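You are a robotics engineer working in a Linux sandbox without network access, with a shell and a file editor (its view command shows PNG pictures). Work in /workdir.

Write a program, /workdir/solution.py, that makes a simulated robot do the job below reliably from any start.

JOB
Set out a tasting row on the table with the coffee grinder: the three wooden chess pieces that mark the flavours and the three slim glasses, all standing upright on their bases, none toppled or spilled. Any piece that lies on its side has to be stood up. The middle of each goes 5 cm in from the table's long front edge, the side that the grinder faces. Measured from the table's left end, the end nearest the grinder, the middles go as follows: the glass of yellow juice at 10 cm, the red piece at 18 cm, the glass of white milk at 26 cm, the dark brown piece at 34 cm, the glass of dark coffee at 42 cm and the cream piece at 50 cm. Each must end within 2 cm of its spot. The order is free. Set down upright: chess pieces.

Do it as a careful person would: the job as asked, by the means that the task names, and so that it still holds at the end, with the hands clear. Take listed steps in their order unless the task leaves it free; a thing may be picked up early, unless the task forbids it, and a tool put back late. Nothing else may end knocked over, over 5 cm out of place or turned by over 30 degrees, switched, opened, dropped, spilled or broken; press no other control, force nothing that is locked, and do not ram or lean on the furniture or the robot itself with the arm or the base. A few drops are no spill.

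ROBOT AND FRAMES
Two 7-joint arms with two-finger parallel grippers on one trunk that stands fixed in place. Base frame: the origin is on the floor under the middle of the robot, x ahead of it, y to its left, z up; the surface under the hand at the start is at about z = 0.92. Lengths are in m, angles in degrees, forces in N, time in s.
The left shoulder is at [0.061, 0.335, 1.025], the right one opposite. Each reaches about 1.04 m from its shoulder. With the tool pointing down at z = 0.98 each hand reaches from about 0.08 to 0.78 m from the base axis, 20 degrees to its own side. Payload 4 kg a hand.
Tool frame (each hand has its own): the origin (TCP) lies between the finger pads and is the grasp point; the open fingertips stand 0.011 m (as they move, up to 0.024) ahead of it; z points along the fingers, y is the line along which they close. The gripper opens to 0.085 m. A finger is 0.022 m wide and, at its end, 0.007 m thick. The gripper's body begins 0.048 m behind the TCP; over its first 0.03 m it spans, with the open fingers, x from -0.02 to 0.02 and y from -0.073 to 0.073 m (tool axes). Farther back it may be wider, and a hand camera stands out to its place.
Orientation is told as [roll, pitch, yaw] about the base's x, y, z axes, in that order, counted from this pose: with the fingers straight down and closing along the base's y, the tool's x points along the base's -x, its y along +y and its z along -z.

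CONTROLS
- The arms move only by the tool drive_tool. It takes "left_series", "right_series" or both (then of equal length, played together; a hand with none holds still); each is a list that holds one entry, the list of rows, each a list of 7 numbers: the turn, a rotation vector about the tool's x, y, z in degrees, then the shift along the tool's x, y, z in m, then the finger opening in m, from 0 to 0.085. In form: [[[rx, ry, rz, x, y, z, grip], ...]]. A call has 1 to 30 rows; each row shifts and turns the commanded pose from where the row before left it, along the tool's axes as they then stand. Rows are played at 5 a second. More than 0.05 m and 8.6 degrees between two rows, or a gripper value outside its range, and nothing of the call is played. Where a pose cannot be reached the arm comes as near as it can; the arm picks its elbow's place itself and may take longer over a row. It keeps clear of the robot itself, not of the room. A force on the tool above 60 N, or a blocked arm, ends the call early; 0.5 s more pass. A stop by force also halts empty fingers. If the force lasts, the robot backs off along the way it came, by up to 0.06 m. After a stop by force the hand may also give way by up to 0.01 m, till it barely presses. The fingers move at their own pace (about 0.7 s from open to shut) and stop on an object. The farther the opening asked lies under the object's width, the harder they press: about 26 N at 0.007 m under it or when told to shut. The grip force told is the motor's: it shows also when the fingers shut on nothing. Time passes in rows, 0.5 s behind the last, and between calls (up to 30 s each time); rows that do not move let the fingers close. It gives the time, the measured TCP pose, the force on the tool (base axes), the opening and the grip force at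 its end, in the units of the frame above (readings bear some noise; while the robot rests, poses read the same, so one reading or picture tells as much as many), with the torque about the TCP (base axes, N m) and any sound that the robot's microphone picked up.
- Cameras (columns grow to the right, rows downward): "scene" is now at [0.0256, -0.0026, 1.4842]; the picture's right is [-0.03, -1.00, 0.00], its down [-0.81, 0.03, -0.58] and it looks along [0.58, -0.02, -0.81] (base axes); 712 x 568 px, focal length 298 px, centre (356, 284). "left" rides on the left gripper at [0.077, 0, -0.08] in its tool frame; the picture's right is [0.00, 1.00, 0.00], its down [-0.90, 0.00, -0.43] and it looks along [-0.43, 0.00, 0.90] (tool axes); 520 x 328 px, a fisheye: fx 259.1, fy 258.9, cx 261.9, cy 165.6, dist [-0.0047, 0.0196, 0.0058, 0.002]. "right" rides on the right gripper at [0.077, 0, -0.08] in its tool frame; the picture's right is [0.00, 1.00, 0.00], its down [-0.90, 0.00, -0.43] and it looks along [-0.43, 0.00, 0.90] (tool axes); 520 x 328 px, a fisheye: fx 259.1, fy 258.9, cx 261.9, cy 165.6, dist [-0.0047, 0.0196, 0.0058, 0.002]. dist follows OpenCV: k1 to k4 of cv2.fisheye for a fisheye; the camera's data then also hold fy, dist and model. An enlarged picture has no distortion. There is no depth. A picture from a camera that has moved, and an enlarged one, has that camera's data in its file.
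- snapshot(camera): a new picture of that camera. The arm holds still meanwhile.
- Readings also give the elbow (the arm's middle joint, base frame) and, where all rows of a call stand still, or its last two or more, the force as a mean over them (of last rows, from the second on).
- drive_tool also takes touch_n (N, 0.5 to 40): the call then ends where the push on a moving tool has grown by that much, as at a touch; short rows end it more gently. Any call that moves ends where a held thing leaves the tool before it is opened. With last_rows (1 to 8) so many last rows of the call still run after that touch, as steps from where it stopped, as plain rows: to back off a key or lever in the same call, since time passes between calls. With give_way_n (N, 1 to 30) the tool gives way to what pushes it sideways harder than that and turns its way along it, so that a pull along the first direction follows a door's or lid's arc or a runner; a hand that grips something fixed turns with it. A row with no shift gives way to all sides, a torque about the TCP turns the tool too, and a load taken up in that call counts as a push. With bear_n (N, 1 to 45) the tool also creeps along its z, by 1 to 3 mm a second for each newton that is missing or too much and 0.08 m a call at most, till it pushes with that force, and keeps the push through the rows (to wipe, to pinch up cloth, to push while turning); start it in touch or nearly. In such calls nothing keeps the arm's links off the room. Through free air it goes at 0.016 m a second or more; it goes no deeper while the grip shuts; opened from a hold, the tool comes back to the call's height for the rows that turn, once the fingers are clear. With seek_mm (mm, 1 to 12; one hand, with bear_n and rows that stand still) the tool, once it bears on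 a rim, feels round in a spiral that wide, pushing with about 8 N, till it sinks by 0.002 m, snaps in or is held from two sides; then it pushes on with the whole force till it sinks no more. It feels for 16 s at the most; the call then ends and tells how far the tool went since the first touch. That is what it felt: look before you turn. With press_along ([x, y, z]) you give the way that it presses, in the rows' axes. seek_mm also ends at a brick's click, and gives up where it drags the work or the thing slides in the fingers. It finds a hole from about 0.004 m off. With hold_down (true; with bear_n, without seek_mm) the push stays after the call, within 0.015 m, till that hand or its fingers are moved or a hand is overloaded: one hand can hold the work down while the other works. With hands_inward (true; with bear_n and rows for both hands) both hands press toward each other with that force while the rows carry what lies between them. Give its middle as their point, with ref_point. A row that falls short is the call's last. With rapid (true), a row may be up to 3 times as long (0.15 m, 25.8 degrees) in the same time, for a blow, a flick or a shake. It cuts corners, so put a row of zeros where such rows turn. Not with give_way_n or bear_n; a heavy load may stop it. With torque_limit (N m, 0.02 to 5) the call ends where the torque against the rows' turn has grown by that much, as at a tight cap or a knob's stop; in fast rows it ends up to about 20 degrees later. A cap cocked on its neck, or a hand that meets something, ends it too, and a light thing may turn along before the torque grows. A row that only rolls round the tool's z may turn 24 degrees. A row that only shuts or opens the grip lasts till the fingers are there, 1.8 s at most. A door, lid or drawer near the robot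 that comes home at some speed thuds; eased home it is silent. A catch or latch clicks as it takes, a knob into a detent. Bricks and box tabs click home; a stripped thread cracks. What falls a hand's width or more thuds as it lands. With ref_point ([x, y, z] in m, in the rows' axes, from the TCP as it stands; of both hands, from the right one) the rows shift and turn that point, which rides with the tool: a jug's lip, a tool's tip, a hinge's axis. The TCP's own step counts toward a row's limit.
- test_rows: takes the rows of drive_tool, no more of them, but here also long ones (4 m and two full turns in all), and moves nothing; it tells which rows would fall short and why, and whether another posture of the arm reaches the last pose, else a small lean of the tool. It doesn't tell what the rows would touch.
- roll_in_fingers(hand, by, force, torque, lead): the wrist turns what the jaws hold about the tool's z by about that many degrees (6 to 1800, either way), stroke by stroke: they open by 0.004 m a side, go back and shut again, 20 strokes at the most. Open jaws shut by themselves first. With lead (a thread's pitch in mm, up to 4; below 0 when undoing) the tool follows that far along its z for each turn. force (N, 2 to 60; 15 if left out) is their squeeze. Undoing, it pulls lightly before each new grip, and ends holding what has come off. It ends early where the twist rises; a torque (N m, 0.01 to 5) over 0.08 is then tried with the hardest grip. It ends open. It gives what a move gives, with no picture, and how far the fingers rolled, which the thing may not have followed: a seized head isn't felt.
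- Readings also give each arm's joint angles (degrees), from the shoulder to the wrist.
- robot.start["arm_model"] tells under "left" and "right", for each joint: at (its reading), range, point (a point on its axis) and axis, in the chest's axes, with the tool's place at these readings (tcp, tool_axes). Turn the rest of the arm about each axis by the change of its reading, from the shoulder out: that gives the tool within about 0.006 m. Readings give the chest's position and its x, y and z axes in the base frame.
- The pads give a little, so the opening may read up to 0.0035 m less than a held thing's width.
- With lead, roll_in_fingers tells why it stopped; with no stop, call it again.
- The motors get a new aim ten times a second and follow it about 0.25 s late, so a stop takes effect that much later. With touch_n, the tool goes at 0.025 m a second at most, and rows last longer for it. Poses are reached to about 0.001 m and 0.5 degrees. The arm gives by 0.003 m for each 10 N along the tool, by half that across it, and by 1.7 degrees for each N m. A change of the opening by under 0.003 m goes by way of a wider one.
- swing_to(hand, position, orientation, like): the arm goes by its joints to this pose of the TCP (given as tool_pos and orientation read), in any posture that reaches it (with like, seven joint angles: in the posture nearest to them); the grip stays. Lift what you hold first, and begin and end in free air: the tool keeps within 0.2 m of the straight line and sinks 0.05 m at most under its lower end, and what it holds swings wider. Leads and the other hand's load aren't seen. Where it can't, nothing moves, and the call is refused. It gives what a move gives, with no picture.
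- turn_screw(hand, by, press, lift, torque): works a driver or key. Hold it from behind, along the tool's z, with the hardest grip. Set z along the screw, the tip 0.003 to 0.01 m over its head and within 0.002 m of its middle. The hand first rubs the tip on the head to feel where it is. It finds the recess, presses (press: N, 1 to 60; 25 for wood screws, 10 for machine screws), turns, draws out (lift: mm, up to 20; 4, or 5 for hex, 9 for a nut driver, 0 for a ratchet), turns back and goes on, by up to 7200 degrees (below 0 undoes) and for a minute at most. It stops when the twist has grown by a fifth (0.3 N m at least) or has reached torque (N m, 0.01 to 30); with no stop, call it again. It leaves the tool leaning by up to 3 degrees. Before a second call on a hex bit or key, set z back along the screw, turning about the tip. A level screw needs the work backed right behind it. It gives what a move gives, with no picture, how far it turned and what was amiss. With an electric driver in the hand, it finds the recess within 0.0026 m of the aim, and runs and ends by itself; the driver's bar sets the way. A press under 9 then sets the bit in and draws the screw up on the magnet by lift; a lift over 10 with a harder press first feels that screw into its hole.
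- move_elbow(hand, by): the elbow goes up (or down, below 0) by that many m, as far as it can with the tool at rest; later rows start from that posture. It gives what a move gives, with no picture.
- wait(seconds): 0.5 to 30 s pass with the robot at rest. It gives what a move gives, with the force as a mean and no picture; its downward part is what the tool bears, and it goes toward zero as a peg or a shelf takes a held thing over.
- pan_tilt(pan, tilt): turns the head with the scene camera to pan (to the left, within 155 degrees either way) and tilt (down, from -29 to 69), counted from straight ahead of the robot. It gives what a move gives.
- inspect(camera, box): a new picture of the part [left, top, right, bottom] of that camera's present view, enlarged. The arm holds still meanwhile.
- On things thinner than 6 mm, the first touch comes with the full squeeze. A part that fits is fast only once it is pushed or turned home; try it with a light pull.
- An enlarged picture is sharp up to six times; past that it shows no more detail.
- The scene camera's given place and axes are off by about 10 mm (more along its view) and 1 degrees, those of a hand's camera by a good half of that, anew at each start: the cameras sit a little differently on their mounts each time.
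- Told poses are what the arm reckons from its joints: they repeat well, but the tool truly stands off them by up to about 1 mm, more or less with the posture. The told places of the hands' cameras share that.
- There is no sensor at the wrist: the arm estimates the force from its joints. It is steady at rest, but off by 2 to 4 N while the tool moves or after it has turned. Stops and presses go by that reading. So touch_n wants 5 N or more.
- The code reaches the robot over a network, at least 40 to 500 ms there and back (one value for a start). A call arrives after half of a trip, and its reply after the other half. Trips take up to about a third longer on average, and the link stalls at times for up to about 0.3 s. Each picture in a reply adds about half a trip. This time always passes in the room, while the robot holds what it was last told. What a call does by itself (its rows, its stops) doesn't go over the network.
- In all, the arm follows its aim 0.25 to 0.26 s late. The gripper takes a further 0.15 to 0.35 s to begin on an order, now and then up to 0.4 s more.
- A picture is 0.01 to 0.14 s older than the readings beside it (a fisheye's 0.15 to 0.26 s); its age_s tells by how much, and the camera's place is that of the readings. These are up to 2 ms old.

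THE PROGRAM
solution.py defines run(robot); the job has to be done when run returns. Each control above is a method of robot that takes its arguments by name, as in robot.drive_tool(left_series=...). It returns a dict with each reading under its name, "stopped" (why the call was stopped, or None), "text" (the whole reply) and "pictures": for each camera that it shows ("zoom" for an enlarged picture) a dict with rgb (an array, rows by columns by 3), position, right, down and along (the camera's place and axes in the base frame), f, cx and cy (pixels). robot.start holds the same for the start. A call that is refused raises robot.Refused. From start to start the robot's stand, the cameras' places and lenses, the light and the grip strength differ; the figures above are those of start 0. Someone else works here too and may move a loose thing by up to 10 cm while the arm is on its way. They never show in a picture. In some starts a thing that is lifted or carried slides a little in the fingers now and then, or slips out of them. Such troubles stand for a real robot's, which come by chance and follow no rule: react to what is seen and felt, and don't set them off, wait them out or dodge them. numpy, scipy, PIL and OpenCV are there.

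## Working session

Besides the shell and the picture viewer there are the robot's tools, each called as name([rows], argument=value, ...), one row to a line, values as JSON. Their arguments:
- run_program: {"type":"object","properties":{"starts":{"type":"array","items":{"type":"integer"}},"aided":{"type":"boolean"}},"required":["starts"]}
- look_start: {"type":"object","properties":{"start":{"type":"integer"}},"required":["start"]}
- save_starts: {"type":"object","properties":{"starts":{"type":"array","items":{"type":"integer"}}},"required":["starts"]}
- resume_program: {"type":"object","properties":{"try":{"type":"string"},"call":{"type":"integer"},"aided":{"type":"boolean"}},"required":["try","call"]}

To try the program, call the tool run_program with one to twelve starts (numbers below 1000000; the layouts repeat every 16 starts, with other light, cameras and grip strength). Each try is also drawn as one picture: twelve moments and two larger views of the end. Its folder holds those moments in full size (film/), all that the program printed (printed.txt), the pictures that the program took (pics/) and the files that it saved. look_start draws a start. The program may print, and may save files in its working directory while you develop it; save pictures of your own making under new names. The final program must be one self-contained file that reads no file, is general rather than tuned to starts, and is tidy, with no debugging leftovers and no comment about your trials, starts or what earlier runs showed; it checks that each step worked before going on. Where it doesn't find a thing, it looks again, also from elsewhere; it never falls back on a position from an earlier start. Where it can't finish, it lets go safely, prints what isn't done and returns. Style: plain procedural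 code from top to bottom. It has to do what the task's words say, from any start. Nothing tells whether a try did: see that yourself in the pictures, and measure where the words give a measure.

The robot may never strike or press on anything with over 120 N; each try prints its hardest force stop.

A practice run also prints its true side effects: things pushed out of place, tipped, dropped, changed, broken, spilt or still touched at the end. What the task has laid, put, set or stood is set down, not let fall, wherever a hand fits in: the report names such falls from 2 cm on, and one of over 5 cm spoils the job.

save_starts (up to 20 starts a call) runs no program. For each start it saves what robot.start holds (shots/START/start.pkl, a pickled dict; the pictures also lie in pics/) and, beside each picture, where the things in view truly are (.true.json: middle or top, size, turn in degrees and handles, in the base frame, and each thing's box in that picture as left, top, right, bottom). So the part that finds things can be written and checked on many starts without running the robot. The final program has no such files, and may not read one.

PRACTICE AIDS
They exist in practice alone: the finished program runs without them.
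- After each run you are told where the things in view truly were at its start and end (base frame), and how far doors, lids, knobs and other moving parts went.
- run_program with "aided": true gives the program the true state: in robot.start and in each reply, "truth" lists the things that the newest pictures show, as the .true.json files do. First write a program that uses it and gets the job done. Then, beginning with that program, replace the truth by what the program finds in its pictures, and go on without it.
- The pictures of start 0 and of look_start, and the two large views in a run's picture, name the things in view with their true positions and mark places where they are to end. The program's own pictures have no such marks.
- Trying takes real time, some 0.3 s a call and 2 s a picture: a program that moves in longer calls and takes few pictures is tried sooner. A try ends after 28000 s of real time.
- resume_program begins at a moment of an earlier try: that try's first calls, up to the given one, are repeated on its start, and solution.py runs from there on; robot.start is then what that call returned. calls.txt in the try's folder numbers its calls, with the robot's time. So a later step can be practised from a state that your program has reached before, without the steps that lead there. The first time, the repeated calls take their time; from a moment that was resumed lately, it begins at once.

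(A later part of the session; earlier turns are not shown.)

```bash
cd /workdir && sed -n 1,480p solution.py
```

```text
"""Sets out a tasting row of three glasses and three upright chess pieces.

The hand cameras measure the table and what stands on it, and the head camera
keeps track of the six things. Each is looked at closely, carried low to its
spot and set down by touch. A lying piece is taken by its collar and turned
upright; if the hand has no room for that, it is first laid in the open.

A thing's pose is (foot, axis): the middle of its base, and the way to its top.
A hand's pose is [x, y, z, heading, pitch]: the heading points to the camera's
side of the hand, and the pitch raises the fingers from straight down that way.
"""
from contextlib import suppress
from itertools import combinations, cycle, product
from types import SimpleNamespace

import cv2
import numpy as np
from scipy import ndimage
from scipy.optimize import least_squares, minimize
from scipy.spatial import cKDTree
from scipy.spatial.transform import Rotation

UP = np.array([0.0, 0.0, 1.0])
TABLE_Z = 0.92
WORK_LENGTH, WORK_DEPTH = 0.96, 0.46  # the stretch of the table up to the espresso machine

ROW_DEPTH = 0.05
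ROW = {"red": 0.18, "cream": 0.50, "dark": 0.34, "juice": 0.10, "milk": 0.26, "coffee": 0.42}
PIECES = ("red", "cream", "dark")
GLASSES = ("juice", "milk", "coffee")
ROW_SHIFT = -0.005  # the row is aimed a little toward the left end, well within its 2 cm
TOLERANCE = 0.01

# Outlines as (height, radius); of a glass it is the drink that shows.
STEM = [(0, 10.8), (5, 11), (9.5, 10), (13, 7.3), (18, 4.6)]
BISHOP = np.array(STEM + [(28, 3.3), (30.5, 6.8), (36, 3.8), (40, 6.1), (43.5, 5.7), (47, 2.2), (50, 1.5)]) / 1000
QUEEN = np.array(STEM + [(31, 3.3), (33.5, 6.8), (37, 4), (43, 5.7), (47, 7), (51, 2.3), (54, 1.5)]) / 1000
DRINK = np.array([(11, 15), (20, 17.5), (30, 18.3), (41, 18)]) / 1000
GLASS = np.array([(0, 15), (15, 18), (30, 19.5), (45, 19.5), (60, 19), (75, 18), (88, 17), (98, 16)]) / 1000
OUTLINE = {"red": QUEEN, "cream": BISHOP, "dark": BISHOP, "juice": DRINK, "milk": DRINK, "coffee": DRINK}
COLLAR = 0.031
LYING_RISE, LYING_HEIGHT = -5, 0.0085  # of a lying piece's axis and middle

TABLE_RGB = np.array([73, 79, 81], np.float32)  # every camera is balanced to show the table top like this
SRGB_OFFSET = 14  # with this added, a camera's gains scale dark and light values alike

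# Ranges of log brightness, saturation and hue (degrees), relative to the table top's colour.
COLOUR = {
    "red": ((-9, 9), (0.55, 9), (-28, 0)),
    "cream": ((-0.7, 9), (0.13, 0.55), (41, 78)),
    "dark": ((-9, -0.1), (0.105, 0.75), (-12, 21)),
    "juice": ((-0.5, 9), (0.18, 9), (60, 85)),
    "milk": ((0.2, 1.2), (0.04, 0.13), (28, 80)),
    "coffee": ((-9, -0.2), (0.04, 0.7), (-70, 8)),
    "edge band": ((-1.2, 9), (0.25, 9), (25, 65)),
}

SIDE = {"left": 1, "right": -1}
SHOULDER = np.array([0.061, 0.335, 1.025])
UPPER_ARM, FOREARM, HAND_LENGTH = 0.42, 0.314, 0.31
WIDE_OPEN = 0.085
CARRY_HEIGHT = 0.012
HOVER_Z = TABLE_Z + 0.16

# From where a hand looks at the table: (distance in from the front edge, height, pitch).
STANCES = {"edge": (-0.10, 0.20, 36), "across": (0.01, 0.23, 50), "down": (0.14, 0.25, 30)}

COST_LIMITS = (9, 16, 30)  # easy moves come first, as they may clear the way for awkward ones
MOST_GOES = 10  # at any one thing


class Trouble(Exception):
    """A step did not work out."""


# ---------------------------------------------------------------- pictures

def direction(heading, rise=0.0):
    heading, rise = np.radians(heading), np.radians(rise)
    return np.array([np.cos(rise) * np.cos(heading), np.cos(rise) * np.sin(heading), np.sin(rise)])


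def heading_of(vector):
    return np.degrees(np.arctan2(vector[1], vector[0]))


def rise_of(axis):
    return np.degrees(np.arcsin(np.clip(axis[2], -1, 1)))


def upright(pose):
    return pose[1][2] > 0.9


def grid(*ticks):
    return np.stack(np.meshgrid(*ticks, indexing="ij"), -1).reshape(-1, len(ticks))


def rings(outline, foot, axis, count=20):
    """Points on a turned shape, one ring for each entry of its outline."""
    across = np.linalg.svd(axis[None])[2][1:]
    angles = np.linspace(0, 2 * np.pi, count, endpoint=False)
    circle = np.column_stack([np.cos(angles), np.sin(angles)]) @ across
    return foot + outline[:, :1, None] * axis + outline[:, 1:, None] * circle


def pinhole_view(picture):
    rgb, f = picture["rgb"], picture["f"]
    lens = np.array([[f, 0, picture["cx"]], [0, picture.get("fy", f), picture["cy"]], [0, 0, 1]])
    if "dist" in picture:
        plain = np.array([[f, 0, 340], [0, f, 210], [0, 0, 1]])
        rgb = cv2.fisheye.undistortImage(rgb, lens, np.array(picture["dist"], float),
                                         Knew=plain, new_size=(680, 420))
        lens = plain
    axes = np.column_stack([picture["right"], picture["down"], picture["along"]])
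    return SimpleNamespace(rgb=rgb.astype(np.float32), lens=lens, axes=axes,
                           at=np.array(picture["position"], float), white=None, masks={})


def project(view, points):
    local = (points - view.at) @ view.axes @ view.lens.T
    return local[..., :2] / np.maximum(local[..., 2:], 1e-3)


def on_level(view, pixels, z):
    rays = np.insert(np.asarray(pixels, float), 2, 1, axis=-1) @ (view.axes @ np.linalg.inv(view.lens)).T
    return view.at + rays * ((z - view.at[2]) / rays[..., 2])[..., None]


def in_view(view, points, border=0):
    pixels = project(view, points)
    return np.all((pixels > border) & (pixels < np.array(view.rgb.shape[1::-1]) - 1 - border), axis=-1)


def pixels_per_metre(view, point):
    return view.lens[0, 0] / max((point - view.at) @ view.axes[:, 2], 0.05)


def sample(image, pixels):
    return ndimage.map_coordinates(image, [pixels[..., 1], pixels[..., 0]], order=1)


def table_colour(views, points):
    """The median colour at points of the table top."""
    pixels = [project(view, points[in_view(view, points)]).astype(int) for view in views]
    return np.median(np.vstack([view.rgb[p[:, 1], p[:, 0]] for view, p in zip(views, pixels)]), axis=0)


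def tones(view, blur):
    """Log brightness, saturation and hue of each pixel, relative to the table top's colour."""
    gains = (TABLE_RGB + SRGB_OFFSET) / (view.white + SRGB_OFFSET)
    balanced = (cv2.GaussianBlur(view.rgb, (0, 0), blur) + SRGB_OFFSET) * gains - SRGB_OFFSET
    logs = np.log(np.maximum(balanced, 0) / TABLE_RGB + 0.04)
    reddish, yellowish = logs[..., 0] - logs[..., 1], logs[..., 1] - logs[..., 2]
    return logs.mean(2), np.hypot(reddish, yellowish), np.degrees(np.arctan2(yellowish, reddish))


def likeness(view, name):
    """How well each pixel fits a colour, from 0 to 1."""
    if name not in view.masks:
        per_mm = view.lens[0, 0] * abs(view.axes[2, 2]) / (view.at[2] - TABLE_Z) / 1000
        blur = max(0.8, (1.8 if name in GLASSES else 1.0) * min(per_mm, 1.5))
        features = tones(view, blur)
        fit = 1.0
        for value, (low, high), soft in zip(features, COLOUR[name], (0.2, 0.4 * COLOUR[name][1][0], 6)):
            fit = fit * np.clip(np.minimum(value - low, high - value) / soft + 0.5, 0, 1)
        fit = ndimage.grey_closing(fit, 2 * int(blur) + 3)
        if name in ("cream", "dark", "coffee"):  # mirror images in brushed steel have no crisp edges
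            steps = ndimage.maximum_filter(ndimage.morphological_gradient(features[0], 3), int(20 * per_mm) + 1)
            fit *= np.clip(steps / 0.12 - 1, 0, 1)
        view.masks[name] = fit.astype(np.float32)
    return view.masks[name]


def silhouette(view, outline, pose, origin, size):
    """A turned shape as it would show in a square window of the picture."""
    fine = 3 if size < 150 else 1
    pixels = (project(view, rings(outline, *pose)) - origin + 0.5) * fine - 0.5
    pixels = np.round(np.clip(pixels, -5000, 5000) * 16).astype(np.int32)
    mask = np.zeros((size * fine, size * fine), np.uint8)
    for pair in np.hstack([pixels[:-1], pixels[1:]]):
        cv2.fillConvexPoly(mask, cv2.convexHull(pair), 1, shift=4)
    return cv2.resize(mask.astype(np.float32), (size, size), interpolation=cv2.INTER_AREA)


def window(image, origin, size):
    return cv2.warpAffine(image, np.float32([[1, 0, -origin[0]], [0, 1, -origin[1]]]), (size, size))


def halo(mask, width):
    return cv2.dilate(mask, np.ones((2 * int(width) + 1,) * 2, np.uint8)) - mask


def middle(name, pose):
    return pose[0] + pose[1] * OUTLINE[name][[0, -1], 0].mean()


def under(name, pose):
    return np.r_[middle(name, pose)[:2], TABLE_Z]


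def resting_poses(name, place):
    """The ways in which the thing can rest on the table at that place."""
    poses = [(place, UP)]
    if name in PIECES:
        for heading in range(0, 360, 15):
            axis = direction(heading, LYING_RISE)
            poses.append((place + UP * LYING_HEIGHT - axis * OUTLINE[name][-1, 0] / 2, axis))
    return poses


def search(view, name, place):
    """The best overlap of colour and outline within 4 cm of a place on the table, and its pose."""
    best = 0.0, (place, UP)
    if not in_view(view, place, -30):
        return best
    poses = resting_poses(name, place)
    centre = middle(name, poses[-1])
    scale = pixels_per_metre(view, centre)
    size, reach = int(0.11 * scale), int(0.04 * scale)
    origin = np.round(project(view, centre)) - size // 2
    patch = window(likeness(view, name), origin - reach, size + 2 * reach)
    if patch.sum() < (0.011 * scale) ** 2:
        return best
    for foot, axis in poses:
        mask = silhouette(view, OUTLINE[name], (foot, axis), origin, size)
        border = halo(mask, (0.014 if name in GLASSES else 0.008) * scale)
        if name in GLASSES:  # a drink's surface may mirror the lights, so it counts for less
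            mask -= 0.7 * silhouette(view, DRINK[[-1, -1]], (foot, axis), origin, size)
        inside, around = (cv2.matchTemplate(patch, part, cv2.TM_CCORR) for part in (mask, border))
        _, score, _, peak = cv2.minMaxLoc(inside / (mask.sum() + around + 1))
        if score > best[0]:
            moved = on_level(view, project(view, centre) + peak - reach, centre[2])
            best = score, (foot + moved - centre, axis)
    return best


def refine(views, name, pose_of, spread, hidden=None):
    """Fits the numbers that pose_of turns into a pose; spread is how far each may be off zero."""
    spread = np.array(spread)
    centre = middle(name, pose_of(0 * spread))
    windows = []
    for view in views:
        scale = pixels_per_metre(view, centre)
        size = int(0.09 * scale)
        origin = np.round(project(view, centre)) - size // 2
        mask = silhouette(view, OUTLINE[name], pose_of(0 * spread), origin, size)
        colour = window(likeness(view, name), origin, size) * (mask + halo(mask, 0.008 * scale))
        shown = 1 if hidden is None else 1 - window(hidden, origin, size)
        windows.append((view, origin, size, colour * shown, shown))

    def overlap(numbers):
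        scores = []
        for view, origin, size, colour, shown in windows:
            mask = silhouette(view, OUTLINE[name], pose_of(numbers * spread), origin, size) * shown
            both = (mask * colour).sum()
            scores.append(both / (mask.sum() + colour.sum() - both + 1))
        return np.mean(scores)

    numbers = 0 * spread
    for step in (0.7, -0.3):
        simplex = numbers + step * np.vstack([0 * spread, np.eye(len(spread))])
        numbers = minimize(lambda n: 0.005 * n @ n - overlap(n), numbers, method="Nelder-Mead",
                           options=dict(initial_simplex=simplex, xatol=0.02, fatol=5e-4, maxfev=300)).x
    return overlap(numbers), pose_of(numbers * spread)


def refine_resting(views, name, pose):
    """Two views also tell whether a piece lies raised or propped on something."""
    foot, axis = pose
    centre = middle(name, pose)
    half = np.linalg.norm(centre - foot)

    def pose_of(numbers):
        x, y, turn, z, rise = np.pad(numbers, (0, 5 - len(numbers)))
        new_axis = direction(heading_of(axis) + turn, rise_of(axis) + rise)
        return centre + [x, y, z] - half * new_axis, new_axis

    free = 2 if upright(pose) else 3 if len(views) == 1 else 5
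    return refine(views, name, pose_of, (0.006, 0.006, 12, 0.004, 5)[:free])


def find_rim(view, foot, reach=0.012):
    """How plainly the rim of a glass shows that stands within reach of foot, and the glass's pose."""
    height, radius = GLASS[-1]
    blur = max(0.7, 0.00025 * pixels_per_metre(view, foot + UP * height))
    grey = np.log(cv2.GaussianBlur(view.rgb.mean(2), (0, 0), blur) + 5)
    circles = rings(grid([height], radius + np.array([-0.9, -0.2, 0.8, 2, 3.2, 4.4]) / 1000), np.zeros(3), UP, 32)
    for ticks in (np.arange(-reach, reach, 0.0008), np.arange(-5, 6) * 0.0002):
        feet = foot + grid(ticks, ticks, [0])
        values = sample(grey, project(view, feet[:, None, None] + circles))
        scores = np.tanh(2 * (np.ptp(values[:, :4], axis=1) - np.ptp(values[:, 3:], axis=1))).mean(1)
        foot = feet[np.argmax(scores)]
    return scores.max(), (foot, UP)


def locate(view, name, place):
    """Like search, but a drink only counts with the rim of its glass above it."""
    score, pose = search(view, name, place)
    if name in GLASSES and score > 0.3:
        rim, pose = find_rim(view, pose[0])
        score *= min(rim / 0.24, 1)
    return score, pose


def finger_mask(view, opening, margin):
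    """The part of a hand camera's picture that its own fingers cover."""
    position, axes = view.tool
    tip = 0.024 - 0.013 * (opening / WIDE_OPEN) ** 2 + margin
    inner = opening / 2 - margin
    corners = np.vstack([grid([-0.011, 0.011], [inner, opening / 2 + 0.012], [tip, -0.027]),
                         grid([-0.02, 0.02], [inner + 0.01, 0.09], [-0.025, -0.06])])
    mask = np.zeros(view.rgb.shape[:2], np.float32)
    for mirror in ([1, 1, 1], [1, -1, 1]):
        pixels = project(view, position + (corners * mirror) @ axes.T)
        cv2.fillConvexPoly(mask, cv2.convexHull(np.round(pixels).astype(np.int32)), 1)
    return mask


def mount_offset(views, opening):
    """How far a hand's camera sits from its told place, from the edges of the open finger pads."""
    grey = np.median([view.rgb.mean(2) for view in views], axis=0)
    grey = cv2.GaussianBlur(np.log(grey + 10), (0, 0), 0.8)
    edges = np.array([  # from, to, and the way from the dark side to the light side, in mm
        [(11, 1.2, -26), (11, 1.2, 9), (0, 1, 0)], [(-9, 0, 11), (9, 0, 11), (0, 0, 1)],
        [(-11, 0, -26), (-11, 0, 9), (0, -1, 0)], [(11, 1.5, -26.5), (11, 7, -26.5), (0, 0, 1)],
        [(11, 7.5, -26), (11, 7.5, -2), (0, -1, 0)]]) / 1000
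    points = np.linspace(edges[:, 0], edges[:, 1], 8) + [0, opening / 2, 0]
    position, axes = views[-1].tool
    offset = np.zeros(3)
    for step, gap in ((0.002, 1.5), (0.0003, 0.6)):
        offsets = offset + grid(*[np.arange(-11, 12) * step] * 3)
        scores = 0
        for mirror in ([1, 1, 1], [1, -1, 1]):
            sides = np.stack([points + gap * edges[:, 2], points - gap * edges[:, 2]]) * mirror
            seen = position + (sides.reshape(2, 1, -1, 3) - offsets[:, None]) @ axes.T
            light, dark = sample(grey, project(views[-1], seen))
            scores = scores + np.tanh(3 * (light - dark)).mean(1)
        offset = offsets[np.argmax(scores)]
    return offset


def mount_turn(views):
    """How a hand's camera is turned on its mount, from features that its views share."""
    sift = cv2.SIFT_create(contrastThreshold=0.015)
    features = []
    for view in views:
        keys, descriptors = sift.detectAndCompute(view.rgb.mean(2).astype(np.uint8), None)
        features.append((np.array([(*key.pt, 1) for key in keys]) @ np.linalg.inv(view.lens).T, descriptors))
    pairs = []
    for i, j in combinations(range(len(views)), 2):
        matches = cv2.BFMatcher().knnMatch(features[i][1], features[j][1], k=2)
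        matches = [m for m, second in matches if m.distance < 0.7 * second.distance]
        rays = features[i][0][[m.queryIdx for m in matches]], features[j][0][[m.trainIdx for m in matches]]
        moving = np.linalg.norm(rays[0] - rays[1], axis=1) > 0.04
        pairs.append((views[i], views[j], rays[0][moving], rays[1][moving]))

    def misses(turn):
        turn_matrix = Rotation.from_rotvec(turn).as_matrix()
        angles = [0.1 * turn]
        for first, second, rays, other_rays in pairs:
            normals = np.cross(second.at - first.at, rays @ (first.axes @ turn_matrix).T)
            other_rays = other_rays @ (second.axes @ turn_matrix).T
            angles.append((normals * other_rays).sum(1) / np.linalg.norm(normals, axis=1))
        return np.concatenate(angles)

    turn = np.zeros(3)
    for scale in (0.006, 0.0015):
        turn = least_squares(misses, turn, loss="cauchy", f_scale=scale, x_scale=0.01).x
    return Rotation.from_rotvec(turn).as_matrix()


def find_table(views, near, reach):
    """The table's front left corner and the heading of its depth, from its wooden edge band."""
    depths, lengths = np.arange(-reach, reach, 0.001), np.arange(-0.8, 0.3, 0.002)
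    bands = [likeness(view, "edge band") for view in views]
    best = 0.0, None, None, None
    for heading in np.arange(-12, 12.01, 0.25):
        axes = np.array([direction(heading), direction(heading + 90)])
        points = (near + grid(depths, lengths[::5]) @ axes).reshape(len(depths), -1, 3)
        band = np.mean([sample(b, project(view, points)) for b, view in zip(bands, views)], axis=(0, 2))
        drop = -ndimage.gaussian_filter1d(band, 2, order=1)
        if drop.max() > best[0]:
            best = drop.max(), heading, axes, depths[np.argmax(drop)]
    _, heading, axes, depth = best
    if heading is None:
        return None
    points = (near + grid(depth + np.arange(-0.005, 0.002, 0.001), lengths) @ axes).reshape(-1, len(lengths), 3)
    band = np.max([sample(b, project(view, points)) for b, view in zip(bands, views)], axis=(0, 1))
    end = np.argmax(np.cumsum(band - 0.4))
    if band[:end].sum() < 100 or end > len(lengths) - 10:
        return None
    across_end = lengths[end] + np.arange(-0.015, 0.025, 0.0005)
    points = near + grid(depth + np.linspace(0.01, 0.1, 30), across_end) @ axes
    view = views[len(views) // 2]
    profile = np.median(sample(view.rgb.mean(2), project(view, points)).reshape(30, -1), axis=0)
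    step = np.argmax(np.abs(ndimage.gaussian_filter1d(profile, 3, order=1)))
    return near + np.array([depth, across_end[step]]) @ axes, heading


def shows_bare_table(view, points):
    """For each point, whether the view looks through it onto the plain table top."""
    brightness, saturation, _ = tones(view, 1.2)
    bare = (np.abs(brightness) < 0.35) & (saturation < 0.06) & (ndimage.morphological_gradient(brightness, 5) < 0.12)
    return sample(bare.astype(np.float32), project(view, points)) > 0.5


def stereo_points(views):
    """Points on the edges of whatever rises from the table, by matching views level by level."""
    levels = TABLE_Z + np.r_[-0.9, -0.7, -0.5, -0.35, -0.25, -0.17, -0.11, -0.07, -0.04, -0.02,
                             np.arange(-0.008, 0.23, 0.004)]
    size = views[0].rgb.shape[1::-1]
    greys = [np.log(view.rgb.mean(2) + 15) for view in views]
    details = [np.tanh(8 * (cv2.GaussianBlur(g, (0, 0), 1) - cv2.GaussianBlur(g, (0, 0), 3))) for g in greys]
    usable = cv2.erode((np.max([v.rgb.max(2) for v in views], axis=0) > 5).astype(np.float32), np.ones((13, 13)))
    usable *= 1 - finger_mask(views[0], WIDE_OPEN, 0.003)
    clouds = []
    for view, detail in zip(views, details):
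        others = sorted(range(len(views)), key=lambda i: np.linalg.norm(views[i].at - view.at))[1:6]
        energy = cv2.blur(detail * detail, (7, 7))
        corners = np.float32([[200, 150], [480, 150], [480, 300], [200, 300]])
        best, best_level = np.zeros_like(detail), np.full_like(detail, TABLE_Z)
        for level in levels:
            total, count = 0, 0
            for i in others:
                there = project(views[i], on_level(view, corners, level)).astype(np.float32)
                warp = cv2.getPerspectiveTransform(there, corners)
                other = cv2.warpPerspective(details[i] * usable, warp, size)
                total += 2 * cv2.blur(detail * other, (7, 7)) / (energy + cv2.blur(other * other, (7, 7)) + 0.02)
                count += (other != 0).astype(np.float32)
            score = total / np.maximum(count, 3)
            best_level[score > best] = level
            best = np.maximum(best, score)
        rows, columns = np.nonzero((best > 0.68) & (np.abs(detail) * usable > 0.2) & (best_level > TABLE_Z + 0.011))
        clouds.append(on_level(view, np.column_stack([columns, rows]), best_level[rows, columns]))
    points = np.vstack(clouds)
    support = sum(cKDTree(cloud).query(points, distance_upper_bound=0.004)[0] < 1 for cloud in clouds)
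    points = points[(support >= 3) & (sum(shows_bare_table(view, points) for view in views) < 2)]
    return points[cKDTree(points).query(points, k=[40], distance_upper_bound=0.008)[0][:, 0] < 1]


# ---------------------------------------------------------------- moving

def tool_axes(poses):
    angles = np.asarray(poses, float)[..., 3:] * [1, -1]
    return Rotation.from_euler("ZY", angles, degrees=True).as_matrix() * [1, -1, -1]


def shifted(pose, shift):
    return pose + np.r_[shift, 0, 0]


def shoulder(hand):
    return SHOULDER * [1, SIDE[hand], 1]


def tool_frame(w, hand):
    turn = Rotation.from_euler("xyz", w.read[hand + "_orientation"], degrees=True)
    return np.array(w.read[hand + "_tool_pos"]), turn.as_matrix() * [-1, 1, -1]


def bearing(hand, points):
    return heading_of((points - shoulder(hand)).T)


def hand_pose(w, hand):
    """The measured pose, its heading within half a turn of the way the arm points."""
    position, axes = tool_frame(w, hand)
    ahead = bearing(hand, position)
    heading = ahead + (heading_of(axes[:, 1]) + 90 - ahead + 180) % 360 - 180
    return np.r_[position, heading, np.degrees(np.arctan2(axes[2, 0], -axes[2, 2]))]


def between(keys, step, turn):
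    """Poses from the first key through the others, in even steps."""
    poses = [keys[0]]
    for start, end in zip(keys, keys[1:]):
        change = np.subtract(end, start)
        count = int(max(np.linalg.norm(change[:3]) / step, np.linalg.norm(change[3:]) / turn)) + 1
        poses.extend(np.linspace(start, end, count + 1)[1:])
```

```bash
cd /workdir && sed -n 480,900p solution.py
```

```text
        poses.extend(np.linspace(start, end, count + 1)[1:])
    return np.array(poses)


def series(w, hand, poses):
    position, axes = tool_frame(w, hand)
    rows = []
    for pose in poses:
        turn = Rotation.from_matrix(axes.T @ tool_axes(pose)).as_rotvec(degrees=True)
        rows.append(np.r_[turn, (pose[:3] - position) @ axes, w.grip[hand]].tolist())
        position, axes = pose[:3], tool_axes(pose)
    return {hand + "_series": [rows]}


def glide(w, hand, keys, step=0.035, turn=7, **guard):
    """Moves through the poses; false if the move was stopped on the way."""
    poses = between([hand_pose(w, hand), *keys], step, turn)
    for part in np.array_split(poses, -(-len(poses) // 26)):
        lead_in = between([hand_pose(w, hand), part[0]], 0.04, 7.5)[1:]
        reply = w.robot.drive_tool(**series(w, hand, [*lead_in, *part[1:]][:30]), **guard)
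        w.read.update(reply)
        if reply["stopped"]:
            return False
    return True


def arrived(w, hand, pose):
    position, axes = tool_frame(w, hand)
    return (np.linalg.norm(position - pose[:3]) < 0.008
            and Rotation.from_matrix(axes.T @ tool_axes(pose)).magnitude() < np.radians(5))


def set_grip(w, hand, opening):
    w.grip[hand] = opening
    w.read.update(w.robot.drive_tool(**{hand + "_series": [[[0, 0, 0, 0, 0, 0, opening]]]}))


def in_line(hand, point, distance=0.38, pitch=0):
    """A pose well above the table, with arm and hand heading for the point."""
    heading = bearing(hand, point)
    return np.r_[(shoulder(hand) + distance * direction(heading))[:2], HOVER_Z + 0.05, heading, pitch]


def swing(w, hand, pose):
    """Goes through free air to a pose in line with the arm, ending with the elbow straight up."""
    orientation = Rotation.from_matrix(tool_axes(pose) * [-1, 1, -1]).as_euler("xyz", degrees=True)
    posture = [float(-SIDE[hand] * pose[3]), 10, 0, 80, 0, 85, 0]
    try:
        w.read.update(w.robot.swing_to(hand=hand, position=pose[:3].tolist(),
                                       orientation=orientation.tolist(), like=posture))
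    except w.robot.Refused:
        glide(w, hand, [pose])


def park(w, hand):
    """Puts the hand beside the robot, out of the head camera's view of the table."""
    swing(w, hand, shifted(in_line(hand, shoulder(hand) + direction(40 * SIDE[hand]), 0.23), UP * 0.03))


def withdraw(w):
    """Raises the hand that is out clear of everything and parks it."""
    hand, w.busy = w.busy, None
    if not hand:
        return
    pose = hand_pose(w, hand)
    pose[2] = max(pose[2], HOVER_Z)
    glide(w, hand, [pose])
    w.grip[hand] = WIDE_OPEN
    if w.read[hand + "_joint angles"][5] < 0:
        # A wrist bent upward comes back through its straight position in line with the arm.
        glide(w, hand, [in_line(hand, pose[:3], 0.57, pose[4])])
        swing(w, hand, in_line(hand, pose[:3], 0.57, 15))
    glide(w, hand, [in_line(hand, pose[:3])])
    park(w, hand)


def bring_out(w, hand, toward):
    if w.busy != hand:
        withdraw(w)
        w.busy = hand
        swing(w, hand, in_line(hand, toward))


def lower_to_touch(w, hand, expected_z):
    """Lowers what is held until it bears on something; an early touch has to repeat to count."""
    for _ in range(6):
        pose = hand_pose(w, hand)
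        goal = np.r_[pose[:2], min(expected_z, pose[2]) - 0.007, pose[3:]]
        if glide(w, hand, [goal], step=0.002, touch_n=5):
            return False
        z = hand_pose(w, hand)[2]
        if z < expected_z + 0.003 or pose[2] - z < 0.0015:
            return True
    return False


# ---------------------------------------------------------------- looking

def on_table(w, length, depth):
    """The point that far from the table's left end and that far in from its front edge."""
    return (w.corner + np.multiply.outer(depth, direction(w.heading))
            + np.multiply.outer(length, direction(w.heading - 90)))


def table_coordinates(w, points):
    return (points - w.corner) @ direction(w.heading - 90), (points - w.corner) @ direction(w.heading)


def spot(w, name):
    return on_table(w, ROW[name] + ROW_SHIFT, ROW_DEPTH)


def correct(view, offset, turn):
    view.at = view.at + view.tool[1] @ offset
    view.axes = view.axes @ turn


def calibrate(w, camera, views, offset=np.zeros(3), turn=np.eye(3)):
    """Adds a correction of the camera's mount, for these views and for all later ones."""
    w.cameras[camera].offset += offset
    w.cameras[camera].turn = w.cameras[camera].turn @ turn
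    for view in views:
        correct(view, offset, turn)


def view_from(w, camera, reply):
    picture = next(iter(reply["pictures"].values()))
    view = pinhole_view(picture)
    view.tool = tool_frame(w, camera) if camera in SIDE else (view.at, np.eye(3))
    view.white = w.cameras[camera].white
    correct(view, w.cameras[camera].offset, w.cameras[camera].turn)
    return view


def look(w, camera):
    w.read.update(w.robot.wait(seconds=0.5))
    return view_from(w, camera, w.robot.snapshot(camera=camera))


def look_at(w, camera, point, radius):
    """An enlarged view of what lies within the radius of a point."""
    lens = w.robot.start["pictures"][camera]
    if camera in SIDE:
        w.read.update(w.robot.wait(seconds=0.5))
        position, axes = tool_frame(w, camera)
        point = (point - position) @ axes
    mount = w.cameras[camera]
    local = (point - mount.at - mount.offset) @ mount.axes
    distance = local[2]
    if "dist" in lens:
        distance = np.linalg.norm(local) * np.sinc(np.arccos(local[2] / np.linalg.norm(local)) / np.pi)
    size = np.array(lens["rgb"].shape[1::-1])
    half = min(lens["f"] * radius / distance, size[1] / 2)
    centre = np.clip([lens["cx"], lens["cy"]] + lens["f"] * local[:2] / distance, half, size - half)
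    box = np.r_[centre - half, centre + half].astype(int).tolist()
    return view_from(w, camera, w.robot.inspect(camera=camera, box=box))


def head_views(w):
    return [look_at(w, "scene", on_table(w, length, 0.15), 0.27) for length in (0.25, 0.72)]


def plausible(w, view, name, pose):
    """A thing has to be on the table, and a drink in the picture is no chess piece."""
    centre = middle(name, pose)
    if name in GLASSES:
        return min(table_coordinates(w, centre)) > 0.015
    drinks = np.reshape([middle(glass, w.things[glass]) for glass in GLASSES if glass in w.things], (-1, 3))
    apart = np.linalg.norm(project(view, drinks) - project(view, centre), axis=1) / pixels_per_metre(view, centre)
    return min(table_coordinates(w, centre)) > 0 and all(apart > 0.022)


def find_thing(w, views, name, least):
    """The thing's pose, sought first where it was last seen and then farther and farther off."""
    places = on_table(w, *grid(np.arange(0.03, WORK_LENGTH, 0.06), np.arange(0.03, 0.4, 0.06)).T)
    last = under(name, w.things[name]) if name in w.things else places.mean(0)
    doubt = 0.6 if name in w.things else 0
    best = best_view = None
    for place in [last, *places[np.argsort(np.linalg.norm(places - last, axis=1))]]:
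        for view in views:
            score, pose = locate(view, name, place)
            score -= doubt * min(np.linalg.norm(under(name, pose) - last), 0.25)
            if score > least and plausible(w, view, name, pose):
                least, best, best_view = score, pose, view
        if least > 0.7:
            break
    return refine_resting([best_view], name, best)[1] if best and name in PIECES else best


def find_things(w, views, names, least=0.45):
    """Notes the poses of the things that the views show, and gives the names of the others."""
    unseen = []
    for name in sorted(names, key=lambda name: name in PIECES):
        pose = find_thing(w, views, name, least)
        if pose:
            w.things[name] = pose
        else:
            unseen.append(name)
    return unseen


def sight_table(w):
    """A first measure of the table, with the head camera."""
    for pan, tilt in ((0, 45), (15, 40), (-10, 55)):
        w.read.update(w.robot.pan_tilt(pan=pan, tilt=tilt))
        view = look(w, "scene")
        ahead = grid(np.arange(0.45, 0.7, 0.01), np.arange(-0.3, 0.3, 0.01), [TABLE_Z])
        view.white = table_colour([view], ahead)
        table = find_table([view], np.array([0.42, 0.45, TABLE_Z]), 0.2)
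        if table:
            w.corner, w.heading = table
            head = w.cameras["scene"]
            head.at, head.axes, head.white = view.at, view.axes, view.white
            return
    raise Trouble("the table's front edge was not found")


def lookout(w, length, stance):
    depth, height, pitch = STANCES[stance]
    return np.r_[on_table(w, length, depth) + UP * height, w.heading, pitch]


def tour(w, hand, stops):
    """The hand camera's views from each (length, stance)."""
    views = []
    bring_out(w, hand, on_table(w, stops[0][0], 0))
    for length, stance in stops:
        if not glide(w, hand, [lookout(w, length, stance)]):
            raise Trouble("the hand was stopped while looking round")
        views.append(look(w, hand))
    withdraw(w)
    return views


def survey(w, hand):
    """Views from along the hand's half of the table; they also calibrate its camera."""
    lengths = np.linspace(0.04, 0.46, 9) if hand == "left" else np.linspace(0.82, 0.48, 9)
    views = tour(w, hand, list(zip(lengths, cycle(STANCES))))
    for _ in range(2):
        calibrate(w, hand, views, offset=mount_offset(views, w.read[hand + "_grip_width"]))
        calibrate(w, hand, views, turn=mount_turn(views))
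    top = on_table(w, *grid(np.arange(0.03, 0.6, 0.01), np.arange(0.03, 0.25, 0.01)).T)
    w.cameras[hand].white = table_colour(views, top)
    for view in views:
        view.white = w.cameras[hand].white
    return views


def measure_table(w, edge_views):
    """A closer measure of the table, with the left hand's camera."""
    table = find_table(edge_views, w.corner, 0.06)
    if not table:
        table = find_table(tour(w, "left", [(length, "edge") for length in (0.0, 0.12, 0.3)]), w.corner, 0.12)
    if not table:
        raise Trouble("the hand camera did not find the table's corner")
    w.corner, w.heading = table


def align_head(w, views, seen, measured):
    """Corrects the head camera so that points it has seen fall where the hands measured them."""
    def misses(numbers):
        trial = SimpleNamespace(**vars(views[0]))
        correct(trial, numbers[:3] * 0.012, Rotation.from_rotvec(numbers[3:], degrees=True).as_matrix())
        pixels = project(trial, np.array(measured)) - project(views[0], np.array(seen))
        return pixels.ravel()[1:] / 2  # the first point may lie anywhere along the table's front edge

    numbers = least_squares(lambda n: np.r_[misses(n), 0.5 * n], np.zeros(6), loss="soft_l1").x
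    calibrate(w, "scene", views, numbers[:3] * 0.012, Rotation.from_rotvec(numbers[3:], degrees=True).as_matrix())


def body(name):
    return GLASS if name in GLASSES else OUTLINE[name]


def surfaces(w, names):
    """Points on those of the named things whose poses are known."""
    shapes = [rings(body(name), *w.things[name]).reshape(-1, 3) for name in names if name in w.things]
    return np.vstack([np.empty((0, 3)), *shapes])


def solid_points(points):
    """Drops small stray clusters, and raises those high up, since they belong to tall machines."""
    voxels = tuple(((points - points.min(0)) / 0.005).astype(int).T)
    filled = np.zeros(np.max(voxels, axis=1) + 1, bool)
    filled[voxels] = True
    labels, count = ndimage.label(filled, np.ones((3, 3, 3)))
    cluster = labels[voxels]
    size = np.bincount(labels.ravel())[cluster]
    level = ndimage.mean(points[:, 2], cluster, np.arange(count) + 1)[cluster - 1]
    tall = (size > 70) & (level > TABLE_Z + 0.105)
    return (points + np.outer(tall, UP * 0.33))[size >= 20]


def obstacle_columns(w, points, things):
    """Fills the room under the points, leaving out those that belong to the six things."""
    length, depth = table_coordinates(w, points)
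    points = points[(length > 0.02) & (length < WORK_LENGTH + 0.1) & (depth > 0.01) & (depth < WORK_DEPTH)]
    if not len(points):
        raise Trouble("the hand cameras made out nothing on the table")
    points = solid_points(points)
    for name, pose in things:
        footprint = cKDTree(rings(body(name), *pose).reshape(-1, 3)[:, :2])
        points = points[footprint.query(points[:, :2])[0] > 0.016]
    cells, index = np.unique(np.round(points[:, :2] / 0.005), axis=0, return_inverse=True)
    tops = np.zeros(len(cells))
    np.maximum.at(tops, index.ravel(), points[:, 2])
    columns = [grid([x], [y], np.arange(top, TABLE_Z, -0.01)) for (x, y), top in zip(cells * 0.005, tops)]
    return np.vstack([np.empty((0, 3)), *columns])


def backdrop(w, views):
    """The brightness at points all over the table, left blank around the six things."""
    points = on_table(w, *grid(np.arange(0, WORK_LENGTH, 0.005), np.arange(0, 0.35, 0.005)).T)
    shades = []
    for view in views:
        covered = cKDTree(on_level(view, project(view, surfaces(w, ROW)), TABLE_Z)).query(points)[0] < 0.025
        shades.append(np.where(covered, np.nan, sample(tones(view, 2)[0], project(view, points))))
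    return np.array(shades)


def map_obstacles(w, surveys):
    """Maps what else is on the table, and notes how that looks from the head."""
    earlier = list(w.things.items())
    points = np.vstack([stereo_points(views) for views in surveys])
    w.backdrop = backdrop(w, take_stock(w))
    w.obstacles = obstacle_columns(w, points, earlier + list(w.things.items()))


def measure_scene(w):
    """Measures the table, the cameras' mounts and the obstacles."""
    for hand in SIDE:
        park(w, hand)
    sight_table(w)
    overhead = head_views(w)
    find_things(w, overhead, ROW)
    seen = [on_table(w, length, 0) for length in (0.5, 0)]
    left, right = (survey(w, hand) for hand in SIDE)
    measure_table(w, left[::len(STANCES)])
    measured = [on_table(w, length, 0) for length in (0.5, 0)]
    for name, pose in w.things.items():
        centre = middle(name, pose)
        view = min(left + right, key=lambda v: np.linalg.norm(v.at - centre))
        score, closer = search(view, name, under(name, pose))
        if score > 0.55:
            seen.append(centre)
            measured.append(middle(name, refine_resting([view], name, closer)[1]))
    align_head(w, overhead, seen, measured)
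    w.things.clear()
    find_things(w, overhead, ROW)
    map_obstacles(w, [left, right])


def take_stock(w):
    """Finds all six things anew; what the head does not see, the hands look for. Gives the head's views."""
    overhead = head_views(w)
    w.missing = find_things(w, overhead, ROW)
    for length, (stance, depth) in product((0.1, 0.25, 0.4, 0.5, 0.65, 0.8), (("edge", 0.08), ("down", 0.24))):
        if not w.missing:
            break
        hand, target = "left" if length < 0.45 else "right", on_table(w, length, depth)
        bring_out(w, hand, target)
        glide(w, hand, [lookout(w, length, stance)])
        w.missing = find_things(w, [look_at(w, hand, target, 0.2)], w.missing)
    withdraw(w)
    return overhead


def glance_round(w, hand, name):
    """Notes which of the other things have been moved meanwhile; true if any has."""
    before = {other: pose for other, pose in w.things.items() if other != name}
    find_things(w, [look(w, hand), *head_views(w)], before, 0.6)
    unmoved = {other: pose for other, pose in before.items()
               if np.linalg.norm(under(other, pose) - under(other, w.things[other])) < 0.02}
    w.things.update(unmoved)
    return len(unmoved) < len(before)


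def look_closely(w, hand, name):
    """The thing's pose from straight above, and the view that showed it."""
    view = look_at(w, hand, middle(name, w.things[name]), 0.07)
    place = under(name, w.things[name])
    if name in GLASSES:
        score, pose = find_rim(view, place, 0.03)
    else:
        score, pose = refine_resting([view], name, search(view, name, place)[1])
    if score < 0.5:
        raise Trouble("it is not where it was last seen")
    return pose, view


def turn_in_fingers(w, hand, name, held):
    """By how many degrees a held piece has turned about the line between the pads."""
    view = look_at(w, hand, middle(name, to_world(held, *tool_frame(w, hand))), 0.05)
    collar = held[0] + COLLAR * held[1]

    def pose_of(numbers):
        axis = Rotation.from_euler("y", numbers[3], degrees=True).apply(held[1])
        return to_world((collar + numbers[:3] - COLLAR * axis, axis), *view.tool)

    hidden = finger_mask(view, w.read[hand + "_grip_width"], 0)
    axis = to_tool(refine([view], name, pose_of, (0.004, 0.001, 0.004, 12), hidden)[1], *view.tool)[1]
    return standing_pitch(axis) - standing_pitch(held[1])


# ---------------------------------------------------------------- planning

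def to_tool(pose, position, axes):
    return (pose[0] - position) @ axes, pose[1] @ axes


def to_world(held, position, axes):
    return position + axes @ held[0], axes @ held[1]


def standing_pitch(axis):
    """The pitch at which a thing stands upright that has this axis in the tool frame."""
    return np.degrees(np.arctan2(axis[0], -axis[2]))


def hand_spheres(opening):
    """The hand, its camera and the wrist as spheres (x, y, z, radius) in the tool frame."""
```

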